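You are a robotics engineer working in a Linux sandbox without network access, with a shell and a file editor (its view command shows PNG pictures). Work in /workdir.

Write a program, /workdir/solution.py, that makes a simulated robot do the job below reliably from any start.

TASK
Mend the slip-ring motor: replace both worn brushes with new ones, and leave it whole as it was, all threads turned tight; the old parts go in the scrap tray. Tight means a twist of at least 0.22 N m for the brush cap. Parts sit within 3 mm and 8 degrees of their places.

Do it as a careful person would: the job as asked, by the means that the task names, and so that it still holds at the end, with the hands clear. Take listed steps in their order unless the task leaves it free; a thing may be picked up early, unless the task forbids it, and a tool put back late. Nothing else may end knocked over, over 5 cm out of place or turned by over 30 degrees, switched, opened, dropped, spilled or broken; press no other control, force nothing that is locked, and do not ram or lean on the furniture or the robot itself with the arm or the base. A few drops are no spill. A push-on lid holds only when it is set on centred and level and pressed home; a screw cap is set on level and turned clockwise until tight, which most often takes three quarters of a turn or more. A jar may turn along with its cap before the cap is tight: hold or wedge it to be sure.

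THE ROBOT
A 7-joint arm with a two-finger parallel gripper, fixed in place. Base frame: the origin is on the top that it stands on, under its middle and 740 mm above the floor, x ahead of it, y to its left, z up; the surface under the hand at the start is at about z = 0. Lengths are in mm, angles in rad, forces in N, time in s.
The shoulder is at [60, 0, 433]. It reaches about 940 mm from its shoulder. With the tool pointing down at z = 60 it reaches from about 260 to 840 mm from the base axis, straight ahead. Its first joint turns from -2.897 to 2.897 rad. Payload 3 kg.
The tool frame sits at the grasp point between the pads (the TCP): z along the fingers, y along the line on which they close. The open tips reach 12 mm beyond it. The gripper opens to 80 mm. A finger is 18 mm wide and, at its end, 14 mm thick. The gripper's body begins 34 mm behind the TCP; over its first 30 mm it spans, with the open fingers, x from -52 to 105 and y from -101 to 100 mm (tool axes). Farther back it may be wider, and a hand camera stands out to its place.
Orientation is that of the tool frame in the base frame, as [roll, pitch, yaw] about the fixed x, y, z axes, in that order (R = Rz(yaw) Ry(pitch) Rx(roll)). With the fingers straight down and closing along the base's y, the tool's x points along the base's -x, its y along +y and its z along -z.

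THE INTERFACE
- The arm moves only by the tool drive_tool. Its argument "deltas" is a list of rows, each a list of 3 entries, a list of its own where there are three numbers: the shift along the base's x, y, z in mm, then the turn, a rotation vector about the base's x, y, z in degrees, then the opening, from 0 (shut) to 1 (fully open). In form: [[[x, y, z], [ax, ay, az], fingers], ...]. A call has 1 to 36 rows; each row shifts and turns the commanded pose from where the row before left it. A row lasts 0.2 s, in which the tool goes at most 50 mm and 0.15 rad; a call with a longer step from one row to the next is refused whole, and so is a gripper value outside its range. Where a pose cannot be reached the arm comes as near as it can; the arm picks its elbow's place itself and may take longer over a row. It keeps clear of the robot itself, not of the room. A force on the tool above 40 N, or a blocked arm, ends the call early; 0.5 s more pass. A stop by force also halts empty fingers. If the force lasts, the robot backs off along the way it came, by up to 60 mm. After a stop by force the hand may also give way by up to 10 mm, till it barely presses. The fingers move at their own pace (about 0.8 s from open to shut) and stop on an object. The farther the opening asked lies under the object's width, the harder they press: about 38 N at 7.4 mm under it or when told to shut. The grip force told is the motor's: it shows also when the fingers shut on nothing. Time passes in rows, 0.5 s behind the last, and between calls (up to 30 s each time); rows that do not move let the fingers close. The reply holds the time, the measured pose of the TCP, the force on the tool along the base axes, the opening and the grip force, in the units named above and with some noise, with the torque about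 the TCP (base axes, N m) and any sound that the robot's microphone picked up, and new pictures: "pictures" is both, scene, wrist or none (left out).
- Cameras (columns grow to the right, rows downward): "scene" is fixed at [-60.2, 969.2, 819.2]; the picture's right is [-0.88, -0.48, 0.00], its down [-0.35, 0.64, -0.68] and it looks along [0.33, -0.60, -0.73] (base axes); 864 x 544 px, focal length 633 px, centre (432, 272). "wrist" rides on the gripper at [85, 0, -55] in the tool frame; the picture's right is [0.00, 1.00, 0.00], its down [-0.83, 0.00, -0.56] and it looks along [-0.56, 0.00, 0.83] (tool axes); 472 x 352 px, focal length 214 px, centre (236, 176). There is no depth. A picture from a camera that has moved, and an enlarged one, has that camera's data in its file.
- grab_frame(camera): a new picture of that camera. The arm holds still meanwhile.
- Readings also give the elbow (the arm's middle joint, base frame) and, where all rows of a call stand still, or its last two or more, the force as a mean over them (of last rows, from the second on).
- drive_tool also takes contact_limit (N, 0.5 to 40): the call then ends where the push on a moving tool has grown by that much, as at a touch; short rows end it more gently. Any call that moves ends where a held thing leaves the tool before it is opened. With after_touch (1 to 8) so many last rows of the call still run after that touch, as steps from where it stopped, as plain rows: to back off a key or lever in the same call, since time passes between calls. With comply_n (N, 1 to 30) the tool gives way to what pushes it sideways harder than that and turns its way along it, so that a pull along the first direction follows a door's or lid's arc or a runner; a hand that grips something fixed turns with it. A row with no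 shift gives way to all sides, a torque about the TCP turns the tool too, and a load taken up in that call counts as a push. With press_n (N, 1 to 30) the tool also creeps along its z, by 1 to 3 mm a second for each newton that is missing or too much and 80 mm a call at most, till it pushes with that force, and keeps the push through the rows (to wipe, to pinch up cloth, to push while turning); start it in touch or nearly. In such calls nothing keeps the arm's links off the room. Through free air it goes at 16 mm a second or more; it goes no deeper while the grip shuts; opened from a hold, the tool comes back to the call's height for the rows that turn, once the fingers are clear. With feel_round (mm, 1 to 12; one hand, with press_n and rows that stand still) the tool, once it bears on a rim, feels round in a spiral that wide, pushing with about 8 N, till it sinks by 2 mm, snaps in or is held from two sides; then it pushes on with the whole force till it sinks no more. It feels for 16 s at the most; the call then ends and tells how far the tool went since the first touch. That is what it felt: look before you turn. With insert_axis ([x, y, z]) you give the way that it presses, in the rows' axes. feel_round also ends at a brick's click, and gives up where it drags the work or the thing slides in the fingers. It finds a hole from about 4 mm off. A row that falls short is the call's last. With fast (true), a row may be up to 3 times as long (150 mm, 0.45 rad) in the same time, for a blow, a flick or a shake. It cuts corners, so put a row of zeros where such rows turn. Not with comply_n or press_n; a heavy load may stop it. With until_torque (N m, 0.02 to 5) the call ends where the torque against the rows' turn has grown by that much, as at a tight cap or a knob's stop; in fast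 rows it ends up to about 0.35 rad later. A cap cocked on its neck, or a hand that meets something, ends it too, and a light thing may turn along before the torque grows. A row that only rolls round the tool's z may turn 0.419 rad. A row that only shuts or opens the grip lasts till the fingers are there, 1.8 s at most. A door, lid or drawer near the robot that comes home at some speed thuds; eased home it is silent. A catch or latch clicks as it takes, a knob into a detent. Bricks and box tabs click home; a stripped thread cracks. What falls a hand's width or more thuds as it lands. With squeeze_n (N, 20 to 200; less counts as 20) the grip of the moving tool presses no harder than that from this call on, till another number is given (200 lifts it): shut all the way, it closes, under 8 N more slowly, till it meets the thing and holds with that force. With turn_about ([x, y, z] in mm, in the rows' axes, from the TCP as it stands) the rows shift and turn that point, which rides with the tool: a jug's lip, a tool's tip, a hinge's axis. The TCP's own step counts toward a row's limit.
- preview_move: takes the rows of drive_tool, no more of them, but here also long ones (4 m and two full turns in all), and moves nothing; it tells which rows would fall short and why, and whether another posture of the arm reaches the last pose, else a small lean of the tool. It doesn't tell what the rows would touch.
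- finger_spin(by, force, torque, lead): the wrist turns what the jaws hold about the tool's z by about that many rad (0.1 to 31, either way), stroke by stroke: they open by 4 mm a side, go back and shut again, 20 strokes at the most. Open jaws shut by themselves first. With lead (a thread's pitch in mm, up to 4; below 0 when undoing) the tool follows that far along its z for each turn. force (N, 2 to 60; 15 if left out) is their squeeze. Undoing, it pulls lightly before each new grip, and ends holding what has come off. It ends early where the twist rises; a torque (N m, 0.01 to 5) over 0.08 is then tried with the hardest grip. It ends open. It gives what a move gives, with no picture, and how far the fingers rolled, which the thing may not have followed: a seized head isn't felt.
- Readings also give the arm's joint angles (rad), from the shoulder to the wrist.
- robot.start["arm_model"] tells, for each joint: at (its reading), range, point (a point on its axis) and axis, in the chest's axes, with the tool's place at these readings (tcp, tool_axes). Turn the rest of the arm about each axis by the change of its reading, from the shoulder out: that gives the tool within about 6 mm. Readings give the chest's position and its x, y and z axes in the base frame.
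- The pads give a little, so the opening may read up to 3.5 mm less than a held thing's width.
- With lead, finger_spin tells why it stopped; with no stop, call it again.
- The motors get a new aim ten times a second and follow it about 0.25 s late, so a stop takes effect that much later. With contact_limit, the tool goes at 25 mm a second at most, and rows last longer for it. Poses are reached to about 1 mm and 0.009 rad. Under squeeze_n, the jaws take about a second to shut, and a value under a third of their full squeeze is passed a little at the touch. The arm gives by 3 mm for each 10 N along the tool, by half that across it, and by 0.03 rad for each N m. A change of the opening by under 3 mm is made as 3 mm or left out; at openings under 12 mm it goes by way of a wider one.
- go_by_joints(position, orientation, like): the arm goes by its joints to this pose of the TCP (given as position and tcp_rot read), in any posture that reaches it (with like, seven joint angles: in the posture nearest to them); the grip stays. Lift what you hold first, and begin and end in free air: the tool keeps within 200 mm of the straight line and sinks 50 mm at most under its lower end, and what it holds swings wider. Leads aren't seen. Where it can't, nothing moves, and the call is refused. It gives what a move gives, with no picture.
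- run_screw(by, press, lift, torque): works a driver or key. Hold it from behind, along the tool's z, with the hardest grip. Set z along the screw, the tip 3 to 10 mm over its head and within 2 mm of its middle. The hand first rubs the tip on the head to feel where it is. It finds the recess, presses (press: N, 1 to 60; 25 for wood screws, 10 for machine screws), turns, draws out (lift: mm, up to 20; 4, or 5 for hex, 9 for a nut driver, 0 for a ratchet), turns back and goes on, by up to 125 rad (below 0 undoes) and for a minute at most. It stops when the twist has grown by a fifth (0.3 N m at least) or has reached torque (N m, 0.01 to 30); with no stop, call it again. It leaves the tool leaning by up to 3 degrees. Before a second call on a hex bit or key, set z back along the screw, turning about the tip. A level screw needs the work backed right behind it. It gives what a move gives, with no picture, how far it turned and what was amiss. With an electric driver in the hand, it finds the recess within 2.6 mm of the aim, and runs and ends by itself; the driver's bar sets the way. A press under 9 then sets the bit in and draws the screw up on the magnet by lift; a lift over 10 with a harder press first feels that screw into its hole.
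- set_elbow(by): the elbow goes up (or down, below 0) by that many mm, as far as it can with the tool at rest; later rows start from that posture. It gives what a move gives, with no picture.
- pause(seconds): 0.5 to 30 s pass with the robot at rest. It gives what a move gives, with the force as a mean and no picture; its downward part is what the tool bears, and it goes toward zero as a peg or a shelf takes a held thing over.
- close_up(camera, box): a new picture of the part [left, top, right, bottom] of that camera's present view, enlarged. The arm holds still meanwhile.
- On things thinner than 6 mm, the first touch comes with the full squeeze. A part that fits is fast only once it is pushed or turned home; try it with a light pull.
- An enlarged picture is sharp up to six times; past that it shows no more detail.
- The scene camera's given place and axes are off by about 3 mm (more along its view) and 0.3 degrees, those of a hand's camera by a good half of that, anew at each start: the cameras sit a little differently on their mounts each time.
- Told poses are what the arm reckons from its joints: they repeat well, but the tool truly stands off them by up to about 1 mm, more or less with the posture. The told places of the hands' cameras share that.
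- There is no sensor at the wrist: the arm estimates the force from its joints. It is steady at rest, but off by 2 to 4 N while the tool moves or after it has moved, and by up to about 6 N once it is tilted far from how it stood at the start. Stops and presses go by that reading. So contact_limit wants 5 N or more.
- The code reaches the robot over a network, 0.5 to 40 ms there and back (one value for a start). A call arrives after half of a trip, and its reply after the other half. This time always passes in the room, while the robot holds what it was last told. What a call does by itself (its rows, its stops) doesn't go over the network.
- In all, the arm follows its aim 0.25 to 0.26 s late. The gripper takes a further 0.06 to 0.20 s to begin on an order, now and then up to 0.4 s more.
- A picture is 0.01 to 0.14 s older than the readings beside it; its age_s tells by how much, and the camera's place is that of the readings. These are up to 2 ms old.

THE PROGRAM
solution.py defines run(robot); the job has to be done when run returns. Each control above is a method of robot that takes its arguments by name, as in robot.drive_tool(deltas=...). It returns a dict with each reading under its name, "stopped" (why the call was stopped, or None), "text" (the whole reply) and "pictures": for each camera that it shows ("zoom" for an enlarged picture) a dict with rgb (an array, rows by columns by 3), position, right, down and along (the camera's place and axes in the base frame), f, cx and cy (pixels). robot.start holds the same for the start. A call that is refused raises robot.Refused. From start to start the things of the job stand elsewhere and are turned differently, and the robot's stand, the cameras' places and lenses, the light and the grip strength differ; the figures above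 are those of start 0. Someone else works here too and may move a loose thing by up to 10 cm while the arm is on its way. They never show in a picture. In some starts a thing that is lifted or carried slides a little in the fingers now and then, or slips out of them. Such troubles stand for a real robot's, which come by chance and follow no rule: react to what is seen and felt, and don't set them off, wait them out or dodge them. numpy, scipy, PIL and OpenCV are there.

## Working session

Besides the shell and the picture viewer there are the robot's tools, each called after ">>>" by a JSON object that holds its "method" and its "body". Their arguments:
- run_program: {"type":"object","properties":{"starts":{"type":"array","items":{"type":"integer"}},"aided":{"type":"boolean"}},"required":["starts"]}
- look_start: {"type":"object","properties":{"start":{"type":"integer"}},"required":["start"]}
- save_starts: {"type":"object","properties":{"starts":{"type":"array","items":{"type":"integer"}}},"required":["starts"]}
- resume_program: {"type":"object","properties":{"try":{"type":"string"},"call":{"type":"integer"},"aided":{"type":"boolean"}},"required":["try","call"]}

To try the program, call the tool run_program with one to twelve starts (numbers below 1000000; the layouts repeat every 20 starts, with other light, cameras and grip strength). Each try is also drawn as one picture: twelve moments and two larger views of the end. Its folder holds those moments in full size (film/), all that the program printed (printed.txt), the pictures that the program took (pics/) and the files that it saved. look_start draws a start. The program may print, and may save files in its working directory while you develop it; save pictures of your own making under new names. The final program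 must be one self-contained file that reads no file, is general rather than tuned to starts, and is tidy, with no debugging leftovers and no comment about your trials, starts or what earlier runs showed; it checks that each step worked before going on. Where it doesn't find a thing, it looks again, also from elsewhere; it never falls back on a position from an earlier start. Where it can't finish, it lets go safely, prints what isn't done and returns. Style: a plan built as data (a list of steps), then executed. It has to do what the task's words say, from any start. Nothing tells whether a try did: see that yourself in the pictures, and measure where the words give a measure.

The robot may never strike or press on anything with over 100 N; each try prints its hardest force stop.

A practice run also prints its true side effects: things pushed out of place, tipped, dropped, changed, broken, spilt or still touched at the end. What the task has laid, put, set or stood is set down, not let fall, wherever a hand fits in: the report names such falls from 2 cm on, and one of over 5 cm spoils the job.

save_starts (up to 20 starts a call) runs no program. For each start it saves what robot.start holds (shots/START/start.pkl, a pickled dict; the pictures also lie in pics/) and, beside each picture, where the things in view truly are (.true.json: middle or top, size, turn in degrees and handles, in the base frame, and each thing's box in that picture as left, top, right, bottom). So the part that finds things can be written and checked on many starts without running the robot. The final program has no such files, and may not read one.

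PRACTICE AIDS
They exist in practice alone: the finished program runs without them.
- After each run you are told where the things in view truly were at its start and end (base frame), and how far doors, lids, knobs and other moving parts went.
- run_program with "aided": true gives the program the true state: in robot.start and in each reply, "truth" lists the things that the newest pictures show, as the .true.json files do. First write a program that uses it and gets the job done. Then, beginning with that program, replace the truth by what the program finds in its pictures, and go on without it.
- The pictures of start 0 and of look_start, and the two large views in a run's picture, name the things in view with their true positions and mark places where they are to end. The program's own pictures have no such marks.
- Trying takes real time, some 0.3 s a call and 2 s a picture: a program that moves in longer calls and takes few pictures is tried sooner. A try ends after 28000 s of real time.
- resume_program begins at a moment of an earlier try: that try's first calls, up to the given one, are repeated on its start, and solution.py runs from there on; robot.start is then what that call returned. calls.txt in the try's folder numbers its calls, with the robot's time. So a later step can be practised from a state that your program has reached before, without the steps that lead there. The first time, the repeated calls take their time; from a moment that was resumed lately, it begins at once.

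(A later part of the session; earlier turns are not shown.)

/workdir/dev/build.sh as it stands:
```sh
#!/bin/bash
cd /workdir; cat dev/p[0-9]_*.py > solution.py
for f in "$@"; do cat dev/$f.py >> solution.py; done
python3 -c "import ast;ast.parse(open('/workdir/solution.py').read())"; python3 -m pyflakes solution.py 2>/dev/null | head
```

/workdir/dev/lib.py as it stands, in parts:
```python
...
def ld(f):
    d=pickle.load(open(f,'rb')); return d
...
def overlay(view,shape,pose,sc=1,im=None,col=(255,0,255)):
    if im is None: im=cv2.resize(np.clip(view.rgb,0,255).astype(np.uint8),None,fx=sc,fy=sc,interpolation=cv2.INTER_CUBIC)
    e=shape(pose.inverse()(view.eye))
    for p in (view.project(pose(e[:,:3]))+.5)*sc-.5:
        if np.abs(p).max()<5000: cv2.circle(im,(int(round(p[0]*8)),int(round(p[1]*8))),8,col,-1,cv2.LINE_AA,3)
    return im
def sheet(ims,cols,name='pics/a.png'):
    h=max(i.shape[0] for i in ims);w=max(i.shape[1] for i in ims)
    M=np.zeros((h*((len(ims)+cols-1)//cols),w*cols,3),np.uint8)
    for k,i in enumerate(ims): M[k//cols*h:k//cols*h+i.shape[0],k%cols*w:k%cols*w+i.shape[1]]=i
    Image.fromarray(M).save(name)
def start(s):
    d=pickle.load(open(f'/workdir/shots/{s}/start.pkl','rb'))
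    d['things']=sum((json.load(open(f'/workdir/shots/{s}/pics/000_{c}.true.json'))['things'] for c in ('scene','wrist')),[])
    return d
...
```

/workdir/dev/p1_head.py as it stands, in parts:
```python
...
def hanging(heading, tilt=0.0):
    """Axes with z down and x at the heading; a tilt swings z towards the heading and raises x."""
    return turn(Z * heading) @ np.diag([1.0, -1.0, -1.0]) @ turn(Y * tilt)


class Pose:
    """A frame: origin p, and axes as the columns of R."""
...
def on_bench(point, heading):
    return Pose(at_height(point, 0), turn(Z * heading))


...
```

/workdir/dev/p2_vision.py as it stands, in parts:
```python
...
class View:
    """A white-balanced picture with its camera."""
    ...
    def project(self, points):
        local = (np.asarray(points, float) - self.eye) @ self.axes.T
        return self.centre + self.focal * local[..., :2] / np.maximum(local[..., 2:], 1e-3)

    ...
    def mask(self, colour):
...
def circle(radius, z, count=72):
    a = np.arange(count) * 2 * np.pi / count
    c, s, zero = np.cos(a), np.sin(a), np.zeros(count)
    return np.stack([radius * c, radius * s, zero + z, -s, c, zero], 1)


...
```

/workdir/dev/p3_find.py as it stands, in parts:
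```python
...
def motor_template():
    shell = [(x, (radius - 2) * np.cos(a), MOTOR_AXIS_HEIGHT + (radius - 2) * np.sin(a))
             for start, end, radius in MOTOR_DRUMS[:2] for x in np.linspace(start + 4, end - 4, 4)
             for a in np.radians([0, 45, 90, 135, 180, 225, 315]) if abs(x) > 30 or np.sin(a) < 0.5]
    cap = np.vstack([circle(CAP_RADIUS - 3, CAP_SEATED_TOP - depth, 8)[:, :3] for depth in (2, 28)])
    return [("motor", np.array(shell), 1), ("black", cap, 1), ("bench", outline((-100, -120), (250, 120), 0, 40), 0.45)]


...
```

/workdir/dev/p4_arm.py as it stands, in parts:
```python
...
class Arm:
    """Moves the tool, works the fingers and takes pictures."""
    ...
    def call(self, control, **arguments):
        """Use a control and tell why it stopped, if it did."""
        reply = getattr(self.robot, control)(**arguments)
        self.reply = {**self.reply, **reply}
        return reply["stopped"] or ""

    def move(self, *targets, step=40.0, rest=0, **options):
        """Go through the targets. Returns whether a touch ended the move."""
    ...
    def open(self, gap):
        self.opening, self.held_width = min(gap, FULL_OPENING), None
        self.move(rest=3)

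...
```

```bash
cd /workdir; cat runs/016_start2/log.txt | cut -c1-260; ls runs; grep -h "finger_spin\|spin" runs/00[3-6]_start0/solution.py | head; grep -h -B1 -A3 "fingers rolled" runs/00[3-6]*/printed.txt | cut -c1-150 | head -40
```

```text
   FIT finger_shape v1 q1.00 p[ 74.77 417.98 391.6 ] h-180.0 moved[ 2.77  1.38 -2.8 ] [0. 0. 0.] in tool [0. 0. 0.] [0. 0. 0.]  0.0s
#1    0.0 survey/calibrate/look_at close_up {'camera': 'wrist', 'box': [66, 217, 185, 306]} -> v2
#2    0.0 survey/calibrate/look_at close_up {'camera': 'wrist', 'box': [292, 217, 411, 306]} -> v3
   FIT finger_shape v2 q1.00 p[ 71.77 416.62 394.57] h-180.0 moved[-0.23  0.02  0.17] [0. 0. 0.] in tool [ 0.23  0.02 -0.17] [0. 0. 0.] | brush cap [360.0, 380.0, 135.0] yaw -90.0 tilt 0 0.0s
   SEARCH motor v4 s0.90 p[360.   385.67] h100.5 | brush cap [360.0, 380.0, 135.0] yaw -90.0 tilt 0 0.2s
#3    2.4 survey/overlook p[270.9 290.3 420.4] h-133.2 l[0.1  0.03] n7 e[-0.39 -0.33  0.4 ] F[-1.0, 0.4, -0.7] M-0.05 g80.0/0.0 q[ 1.13 -0.18  0.22]  
#4    2.4 survey/overlook/look grab_frame {'camera': 'wrist'} -> v5
   SEARCH motor v5 s0.81 p[369.35 388.1 ] h101.0 | brush cap [360.0, 380.0, 135.0] yaw -90.0 tilt 0 0.3s
   SEARCH white v5 s0.95 p[517.68 544.43] h-96.4 | brush cap [360.0, 380.0, 135.0] yaw -90.0 tilt 0 0.4s
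   SEARCH tray v4 s1.00 p[333.32 713.36] h-91.0 | scrap tray [330.0, 710.0, 6.0] yaw -90.0 tilt None 0.1s
   SEARCH tray v5 s0.97 p[329.35 703.43] h-88.9 | scrap tray [330.0, 710.0, 6.0] yaw -90.0 tilt None 0.1s
#5    6.8 take_cap_off/see_cap/hover/travel p[359.5 442.3 197.1] h-78.8 l[-0.15 -0.12] n15 e[0.67 0.22 0.1 ] F[-1.0, -0.2, -0.5] M-0.13 g80.0/0.1 q[ 1.27 -0.28 -0.93]  
#6    6.8 take_cap_off/see_cap/measure/look_at close_up {'camera': 'wrist', 'box': [123, 11, 353, 182]} -> v6
   FIT cap_shape v6 q0.83 p[359.96 379.88 149.63] h0.0 moved[-9.39 -8.22 -2.37] [0. 0. 0.]  | brush cap [360.0, 380.0, 135.0] yaw -90.0 tilt 0 0.0s
#7    8.0 take_cap_off/grip_cap/open p[359.4 442.4 197.4] h-78.8 l[-0.09 -0.11] n3 e[-0.1  0.1  0.3] F[-1.0, -0.2, -0.6] M-0.13 g80.0/0.0 q[ 1.27 -0.28 -0.93]  
#8    9.5 take_cap_off/grip_cap/travel p[359.8 379.4 183.6] h-79.2 l[ 0.41 -0.01] n5 e[-0.16 -0.48 -0.03] F[-0.5, 1.0, -0.7] M-0.11 g80.0/0.1 q[ 1.2  -0.27 -1.02]  
#9   10.7 take_cap_off/grip_cap/sink_onto p[360.2 380.1 174.3] h-78.6 l[-0.34  0.26] n3 e[ 0.24  0.22 -0.33] F[-1.7, 0.3, 0.2] M-0.01 g80.0/0.1 q[ 1.2  -0.26 -1.02]  
#10   11.6 take_cap_off/grip_cap/sink_onto p[359.6 379.7 169.1] h-79.1 l[-0.07 -0.22] n2 e[-0.36 -0.18  0.47] F[0.1, -0.3, -1.3] M0.0 g80.0/0.1 q[ 1.2  -0.26 -1.02]  
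#11   14.3 take_cap_off/grip_cap/feel p[360.3 380.1 138.4] h-79.2 l[0.28 0.09] n11 e[ 0.34  0.22 -0.23] F[-0.4, 0.7, 0.0] M-0.1 g80.0/0.1 q[ 1.17 -0.22 -1.09]  
#12   15.8 take_cap_off/grip_cap/grip p[360.1 380.2 138.3] h-79.2 l[0.28 0.09] n3 e[-0.2  0.1 -0.1] F[0.1, 0.9, 0.0] M-0.16 g52.9/38.1 q[ 1.17 -0.22 -1.09]  
#13   80.8 take_cap_off p[359.7 379.9 142.9] h102.1 l[-0.88  0.26]  F[0.3, 0.5, 0.2] M-0.03 g67.1/0.1 q[-0.01  0.8  -3.37] (-15.708, 6) 
TROUBLE take_cap_off ('the cap does not come off',)
002_start0
003_start0
004_start0
005_start0
006_start0
007_start0
008_start0
009_start0
010_start1
011_start0
011_start1
016_start2
        a.last = robot.finger_spin(by=-3.14, force=30, torque=1.0, lead=-3)
        a.log('spin')
    a.last = robot.finger_spin(by=-20, force=30, torque=1.0, lead=-2)
    a.log('spin')
chest axes: [[1.0, 0.0, 0.0], [0.0, 1.0, 0.0], [0.0, 0.0, 1.0]]
fingers rolled: -3.142
strokes: 2
['stopped', 'text', 'clock', 'position', 'tcp_rot', 'contact_force', 'mean force', 'moment', 'finger_gap', 'grip_force', 'joint angles', 'elbow', 'che
spin t 15.1 p [309.5, 380.3, 142.0] rot [3.131, -0.005, 0.004] F [0.2, -0.3, 0.0] M [0.08, -0.01, -0.12] gap 68.3 0.0 q [0.22, 0.485, 0.642, 2.459, -0
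clock: 38.1
position: [309.3, 379.9, 143.4]
--
chest axes: [[1.0, 0.0, 0.0], [0.0, 1.0, 0.0], [0.0, 0.0, 1.0]]
fingers rolled: -3.142
strokes: 3
['stopped', 'text', 'clock', 'position', 'tcp_rot', 'contact_force', 'mean force', 'moment', 'finger_gap', 'grip_force', 'joint angles', 'elbow', 'che
spin t 38.1 p [309.3, 379.9, 143.4] rot [-3.133, -0.005, 0.012] F [0.2, 0.4, 0.2] M [-0.09, 0.03, -0.05] gap 68.3 0.1 q [0.197, 0.485, 0.656, 2.468, -
clock: 61.1
position: [309.8, 380.0, 143.9]
--
chest axes: [[1.0, 0.0, 0.0], [0.0, 1.0, 0.0], [0.0, 0.0, 1.0]]
fingers rolled: -3.142
strokes: 3
['stopped', 'text', 'clock', 'position', 'tcp_rot', 'contact_force', 'mean force', 'moment', 'finger_gap', 'grip_force', 'joint angles', 'elbow', 'che
spin t 61.1 p [309.8, 380.0, 143.9] rot [-3.114, 0.004, 0.021] F [0.4, -0.1, -0.1] M [0.09, -0.07, -0.07] gap 68.3 0.2 q [0.178, 0.489, 0.665, 2.475, 
clock: 84.9
position: [309.2, 380.1, 145.3]
--
chest axes: [[1.0, 0.0, 0.0], [0.0, 1.0, 0.0], [0.0, 0.0, 1.0]]
fingers rolled: -3.142
strokes: 3
['stopped', 'text', 'clock', 'position', 'tcp_rot', 'contact_force', 'mean force', 'moment', 'finger_gap', 'grip_force', 'joint angles', 'elbow', 'che
spin t 84.9 p [309.2, 380.1, 145.3] rot [-3.129, 0.004, 0.031] F [0.3, -0.1, 0.2] M [-0.02, 0.03, -0.14] gap 68.3 0.2 q [0.168, 0.49, 0.682, 2.47, -0.
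--
chest axes: [[1.0, 0.0, 0.0], [0.0, 1.0, 0.0], [0.0, 0.0, 1.0]]
fingers rolled: -5.061
strokes: 3
stopped: it has come off its thread and is still held
spin t 106.7 p [309.7, 380.1, 151.6] rot [-3.129, -0.011, 1.953] F [0.8, 0.2, -0.2] M [-0.07, -0.06, -0.02] gap 53.7 31.1 q [-0.152, 0.674, 0.984, 2.4
```

```bash
cd /workdir; cat > dev/x1.py <<'EOF'
def run(robot):
    a=Arm(robot); C=np.array([t['centre'] for t in robot.start['truth'] if 'cap' in t['name']][0]); C[2]=0
    a.move(Pose(C+Z*330,hanging(-np.pi/2))); a.move(Pose(C+Z*230,hanging(-np.pi/2)),rest=2)
    P0=a.pose; cum=np.zeros(6)
    def step(tag,d,n,rest=1,**k):
        nonlocal cum
        out=[]
        for i in range(n):
            a.call('drive_tool',deltas=[[list(d[:3]),list(d[3:]),1]]+[[[0,0,0],[0,0,0],1]]*rest,**k); cum+=d
            P=a.pose; e=np.r_[P.p-P0.p,np.degrees(Rotation.from_matrix(P.R@P0.R.T).as_rotvec())]-cum
            print(tag,' '.join(f'{x:5.2f}' for x in e))
    step('still',[0]*6,2); step('z-2',[0,0,-2,0,0,0],4)
    step('x+.3',[.3,0,0,0,0,0],4); step('x-.3',[-.3,0,0,0,0,0],5); step('y+.3',[0,.3,0,0,0,0],4); step('y-.3',[0,-.3,0,0,0,0],5)
    step('rx+.2',[0,0,0,.2,0,0],4); step('rx-.2',[0,0,0,-.2,0,0],5);step('ry+.2',[0,0,0,0,.2,0],3); step('ry-.2',[0,0,0,0,-.2,0],4)
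    step('z-2',[0,0,-2,0,0,0],3); step('z-2c',[0,0,-2,0,0,0],3,0,contact_limit=7); step('z-2x+',[.3,0,-2,0,0,0],2); step('z-2x-',[-.3,0,-2,0,0,0],3); step('z-2y+',[0,.3,-2,0,0,0],2); step('z-2y-',[0,-.3,-2,0,0,0],3)
    a.move(Pose(C+Z*230,hanging(np.pi/2+.3))); print(a.reply['joint angles'],a.reply['elbow'],a.reply['clock'])
    a.call('set_elbow',by=200); print(a.reply['joint angles'],a.reply['elbow'],a.reply['clock'],a.reply['position'],a.reply['stopped'])
    r=robot.grab_frame(camera='wrist'); print(list(r))
    r=robot.preview_move(deltas=[[[500,500,0],[0,0,0],1]]); print(r)
EOF
dev/build.sh x1
```

```text
(no output)
```

>>> {"method": "run_program", "body": {"starts": [2], "aided": true}}

```text
start 2: the program ran to its end; ended at 61 s after 62 calls; force stops 0; side effects: none; picture: runs/017_start2/film.png
truly, at the start (base frame, mm): new brush middle [370.0, 232.0, 27.0], turned -90.0 degrees; new brush middle [370.0, 188.0, 27.0], turned -90.0 degrees; brush cap middle [360.0, 380.0, 135.0], turned -90.0 degrees; scrap tray top [330.0, 710.0, 6.0], turned -90.0 degrees
truly, at the end (base frame, mm): new brush middle [370.0, 232.0, 27.0], turned -90.0 degrees; new brush middle [370.0, 188.0, 27.0], turned -90.0 degrees; brush cap middle [360.0, 380.0, 135.0], turned -90.0 degrees; scrap tray top [330.0, 710.0, 6.0], turned -90.0 degrees; leaflet middle [610.0, 528.0, 133.0], turned -97.0 degrees; scrap tray middle [330.0, 710.0, 20.0], turned -90.0 degrees
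  0.40 -0.10 -0.60  0.09 -0.17 -0.00
rx-.2  0.40 -0.10 -0.60  0.29 -0.17 -0.00
rx-.2  0.50 -0.00 -0.60 -0.20  0.00 -0.06
rx-.2  0.50 -0.00 -0.60 -0.00  0.00 -0.06
rx-.2  0.50 -0.00 -0.60  0.20  0.00 -0.06
ry+.2  0.50 -0.00 -0.60  0.20 -0.20 -0.06
ry+.2 -0.30 -0.20 -0.70 -0.14  0.01 -0.06
ry+.2 -0.30 -0.20 -0.70 -0.14 -0.19 -0.06
ry-.2 -0.30 -0.20 -0.70 -0.14  0.01 -0.06
ry-.2 -0.30 -0.20 -0.70 -0.14  0.21 -0.06
ry-.2  0.30 -0.00 -0.30 -0.20 -0.06 -0.06
ry-.2  0.30  0.10 -0.20 -0.20  0.14 -0.06
z-2  0.50  0.20 -0.50 -0.20  0.14 -0.06
z-2  0.50 -0.00 -0.60 -0.20  0.14 -0.06
z-2  0.10 -0.20  0.20 -0.20  0.14 -0.06
z-2c -0.00 -0.30 -0.20 -0.20  0.14 -0.06
z-2c  0.20 -0.30  0.10 -0.20  0.14 -0.06
z-2c  0.20 -0.10 -0.10 -0.14  0.14 -0.06
z-2x+ -0.10 -0.10  0.00 -0.20  0.09  0.00
z-2x+ -0.50 -0.20 -0.10 -0.20  0.09  0.00
z-2x-  0.10 -0.10  0.00 -0.20  0.09  0.00
z-2x-  0.30 -0.30 -0.10 -0.20  0.09  0.00
z-2x-  0.70  0.10 -0.20 -0.20  0.09  0.00
z-2y+  0.70 -0.20 -0.10 -0.20  0.09  0.00
z-2y+  0.20  0.30 -0.20 -0.20  0.09  0.00
z-2y-  0.50 -0.50 -0.20 -0.20  0.09  0.00
z-2y- -0.20 -0.50  0.50 -0.20  0.09  0.00
z-2y- -0.20 -0.10  0.20 -0.20  0.09  0.00
[1.627, 0.227, -0.691, 2.449, 0.274, 0.536, 1.984] [104.9, 135.9, 727.1] 60.2
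[1.625, 0.227, -0.689, 2.449, 0.274, 0.536, 1.979] [104.9, 135.9, 727.1] 61.0 [359.6, 380.2, 229.5] None
['stopped', 'text', 'taken', 'truth', 'pictures']
{'stopped': None, 'text': 'would fall short: row 1 (row 1: the arm is stretched; short by 383.0 mm and 0.0 rad; no clear posture reaches the last pose from here)', 'would fall short': 'row 1 (row 1: the arm is stretched; short by 383.0 mm and 0.0 rad; no clear posture reaches the last pose from here)', 'truth': [{'name': 'new brush', 'centre': [370.0, 232.0, 27.0], 'size': [10.0, 16.0, 46.0], 'yaw': -90.0, 'tilt': 0, 'foot_top_z': [4.0, 50.0]}, {'name': 'new brush', 'centre': [370.0, 188.0, 27.0], 'size': [10.0, 16.0, 46.0], 'yaw': -90.0, 'tilt': 0, 'foot_top_z': [4.0, 50.0]}, {'name': 'brush cap', 'centre': [360.0, 380.0, 135.0], 'size': [54.0, 54.0, 33.0], 'yaw': -90.0, 'tilt': 0, 'foot_top_z': [119.0, 152.0]}, {'name': 'scrap tray', 'top': [330.0, 710.0, 6.0], 'size': [108.0, 88.0], 'yaw': -90.0}, {'name': 'leaflet', 'centre': [610.0, 528.0, 133.0], 'size': [420.0, 193.0, 265.0], 'yaw': -97.0, 'tilt': 0, 'foot_top_z': [0.0, 265.0]}, {'name': 'scrap tray', 'centre': [330.0, 710.0, 20.0], 'size': [120.0, 100.0, 40.0], 'yaw': -90.0, 'tilt': 0, 'foot_top_z': [0.0, 40.0]}], 'pictures': {}}
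```

```bash
cd /workdir; cat $(ls -d runs/* | tail -1)/printed.txt | cut -c1-700
```

```text
still -0.10  0.00  0.10  0.00  0.00  0.00
still -0.10  0.00  0.10  0.00  0.00  0.00
z-2  0.00 -0.10  0.00  0.00  0.00  0.00
z-2 -0.10 -0.30 -0.20 -0.00  0.00 -0.11
z-2 -0.20 -0.20 -0.30 -0.00  0.00 -0.11
z-2  0.00 -0.30 -0.20  0.00  0.06  0.00
x+.3 -0.30 -0.30 -0.20  0.00  0.06  0.00
x+.3 -0.60 -0.30 -0.30  0.00  0.06  0.00
x+.3 -0.00  0.20 -0.10  0.00  0.06  0.00
x+.3  0.10 -0.50 -0.30  0.00  0.06  0.00
x-.3  0.40 -0.50 -0.30  0.00  0.06  0.00
x-.3  0.30  0.50 -0.30  0.00  0.06  0.00
x-.3 -0.20 -0.20 -0.30  0.00  0.06  0.00
x-.3  0.10 -0.20 -0.30  0.00  0.06  0.00
x-.3  0.40 -0.20 -0.30  0.00  0.06  0.00
y+.3  0.40 -0.50 -0.30  0.00  0.06  0.00
y+.3 -0.10  0.10 -0.40  0.00  0.06  0.00
y+.3 -0.10 -0.30 -0.40  0.00  0.06  0.00
y+.3 -0.10 -0.60 -0.40  0.00  0.06  0.00
y-.3 -0.10 -0.30 -0.40  0.00  0.06  0.00
y-.3 -0.10 -0.00 -0.40  0.00  0.06  0.00
y-.3 -0.10  0.30 -0.40  0.00  0.06  0.00
y-.3  0.50 -0.30 -0.50  0.00  0.06  0.00
y-.3  0.40 -0.00 -0.60  0.00  0.06  0.00
rx+.2  0.50 -0.00 -0.50 -0.20  0.06  0.00
rx+.2  0.50 -0.00 -0.50 -0.40  0.06  0.00
rx+.2  0.50 -0.10 -0.60 -0.20  0.23  0.00
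rx+.2  0.40 -0.10 -0.60 -0.11 -0.17 -0.00
rx-.2  0.40 -0.10 -0.60  0.09 -0.17 -0.00
rx-.2  0.40 -0.10 -0.60  0.29 -0.17 -0.00
rx-.2  0.50 -0.00 -0.60 -0.20  0.00 -0.06
rx-.2  0.50 -0.00 -0.60 -0.00  0.00 -0.06
rx-.2  0.50 -0.00 -0.60  0.20  0.00 -0.06
ry+.2  0.50 -0.00 -0.60  0.20 -0.20 -0.06
ry+.2 -0.30 -0.20 -0.70 -0.14  0.01 -0.06
ry+.2 -0.30 -0.20 -0.70 -0.14 -0.19 -0.06
ry-.2 -0.30 -0.20 -0.70 -0.14  0.01 -0.06
ry-.2 -0.30 -0.20 -0.70 -0.14  0.21 -0.06
ry-.2  0.30 -0.00 -0.30 -0.20 -0.06 -0.06
ry-.2  0.30  0.10 -0.20 -0.20  0.14 -0.06
z-2  0.50  0.20 -0.50 -0.20  0.14 -0.06
z-2  0.50 -0.00 -0.60 -0.20  0.14 -0.06
z-2  0.10 -0.20  0.20 -0.20  0.14 -0.06
z-2c -0.00 -0.30 -0.20 -0.20  0.14 -0.06
z-2c  0.20 -0.30  0.10 -0.20  0.14 -0.06
z-2c  0.20 -0.10 -0.10 -0.14  0.14 -0.06
z-2x+ -0.10 -0.10  0.00 -0.20  0.09  0.00
z-2x+ -0.50 -0.20 -0.10 -0.20  0.09  0.00
z-2x-  0.10 -0.10  0.00 -0.20  0.09  0.00
z-2x-  0.30 -0.30 -0.10 -0.20  0.09  0.00
z-2x-  0.70  0.10 -0.20 -0.20  0.09  0.00
z-2y+  0.70 -0.20 -0.10 -0.20  0.09  0.00
z-2y+  0.20  0.30 -0.20 -0.20  0.09  0.00
z-2y-  0.50 -0.50 -0.20 -0.20  0.09  0.00
z-2y- -0.20 -0.50  0.50 -0.20  0.09  0.00
z-2y- -0.20 -0.10  0.20 -0.20  0.09  0.00
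[1.627, 0.227, -0.691, 2.449, 0.274, 0.536, 1.984] [104.9, 135.9, 727.1] 60.2
[1.625, 0.227, -0.689, 2.449, 0.274, 0.536, 1.979] [104.9, 135.9, 727.1] 61.0 [359.6, 380.2, 229.5] None
['stopped', 'text', 'taken', 'truth', 'pictures']
{'stopped': None, 'text': 'would fall short: row 1 (row 1: the arm is stretched; short by 383.0 mm and 0.0 rad; no clear posture reaches the last pose from here)', 'would fall short': 'row 1 (row 1: the arm is stretched; short by 383.0 mm and 0.0 rad; no clear posture reaches the last pose from here)', 'truth': [{'name': 'new brush', 'centre': [370.0, 232.0, 27.0], 'size': [10.0, 16.0, 46.0], 'yaw': -90.0, 'tilt': 0, 'foot_top_z': [4.0, 50.0]}, {'name': 'new brush', 'centre': [370.0, 188.0, 27.0], 'size': [10.0, 16.0, 46.0], 'yaw': -90.0, 'tilt': 0, 'foot_top_z': [4.0, 50.0]}, {'name': 'brush cap', 'centre': [360.0, 380.0, 135.0], 'size': [54.0, 54.0, 33.0], 'yaw': -90.0, 'tilt': 0, 'foot_to
```

```bash
cd /workdir; cat >> dev/lib.py <<'EOF'
def rundir(r): return sorted(glob.glob(f'/workdir/runs/{r}*'))[0] if not os.path.isdir(str(r)) else r
def lv(r,n):
    d=ld(f'{rundir(r)}/v{n}.pkl'); pic=dict(d['pic'],rgb=cv2.imdecode(d['png'],1)); v=View(pic,d['gains'],Pose(d['eye'],d['axes'].T))
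    v.tool=Pose(*d['tool']); v.truth=d['truth'] or []; v.gap=d['gap']; v.where=d['where']; v.n=n; v.camera=d['camera']; return v
def lf(r,n,name):
    d=ld(f'{rundir(r)}/f{n}_{name}.pkl'); return Pose(*d['guess']),Pose(*d['fit']),d['moves'],d['q']
def img(v,sc=1): return cv2.resize(np.clip(v.rgb,0,255).astype(np.uint8),None,fx=sc,fy=sc,interpolation=cv2.INTER_CUBIC)
def dots(v,pts,im,sc,col=(255,0,255)):
    for p in (v.project(pts)+.5)*sc-.5:
        if np.abs(p).max()<5000: cv2.circle(im,(int(round(p[0]*8)),int(round(p[1]*8))),12,col,-1,cv2.LINE_AA,3)
    return im
def maskim(v,sc=1):
    im=np.zeros(v.rgb.shape,np.uint8)+60
    for c,k in dict(bench=(0,110,0),motor=(60,120,255),tray=(255,0,0),white=(255,255,255),black=(255,0,255),rust=(160,80,0),brass=(255,255,0)).items(): im[v.mask(c)]=k
    return cv2.resize(im,None,fx=sc,fy=sc,interpolation=cv2.INTER_NEAREST)
def tr(v,name): return [t for t in v.truth if t['name']==name]
EOF
python3 - <<'EOF'
exec(open('dev/lib.py').read())
v=lv('016',5); M=on_bench([360,380],np.pi/2); im=img(v,2); mi=maskim(v,2)
for (c,p,_),k in zip(motor_template(),((255,255,0),(255,0,0),(0,255,255))): dots(v,M(p),im,2,k); dots(v,M(p),mi,2,k)
w=lv('016',6); g,F,_,q=lf('016',6,'cap_shape')
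sheet([im,mi,overlay(w,cap_shape,F,2),overlay(w,cap_shape,Pose([360,380,152],hanging(0)),2)],2)
EOF
```

```text
(no output)
```

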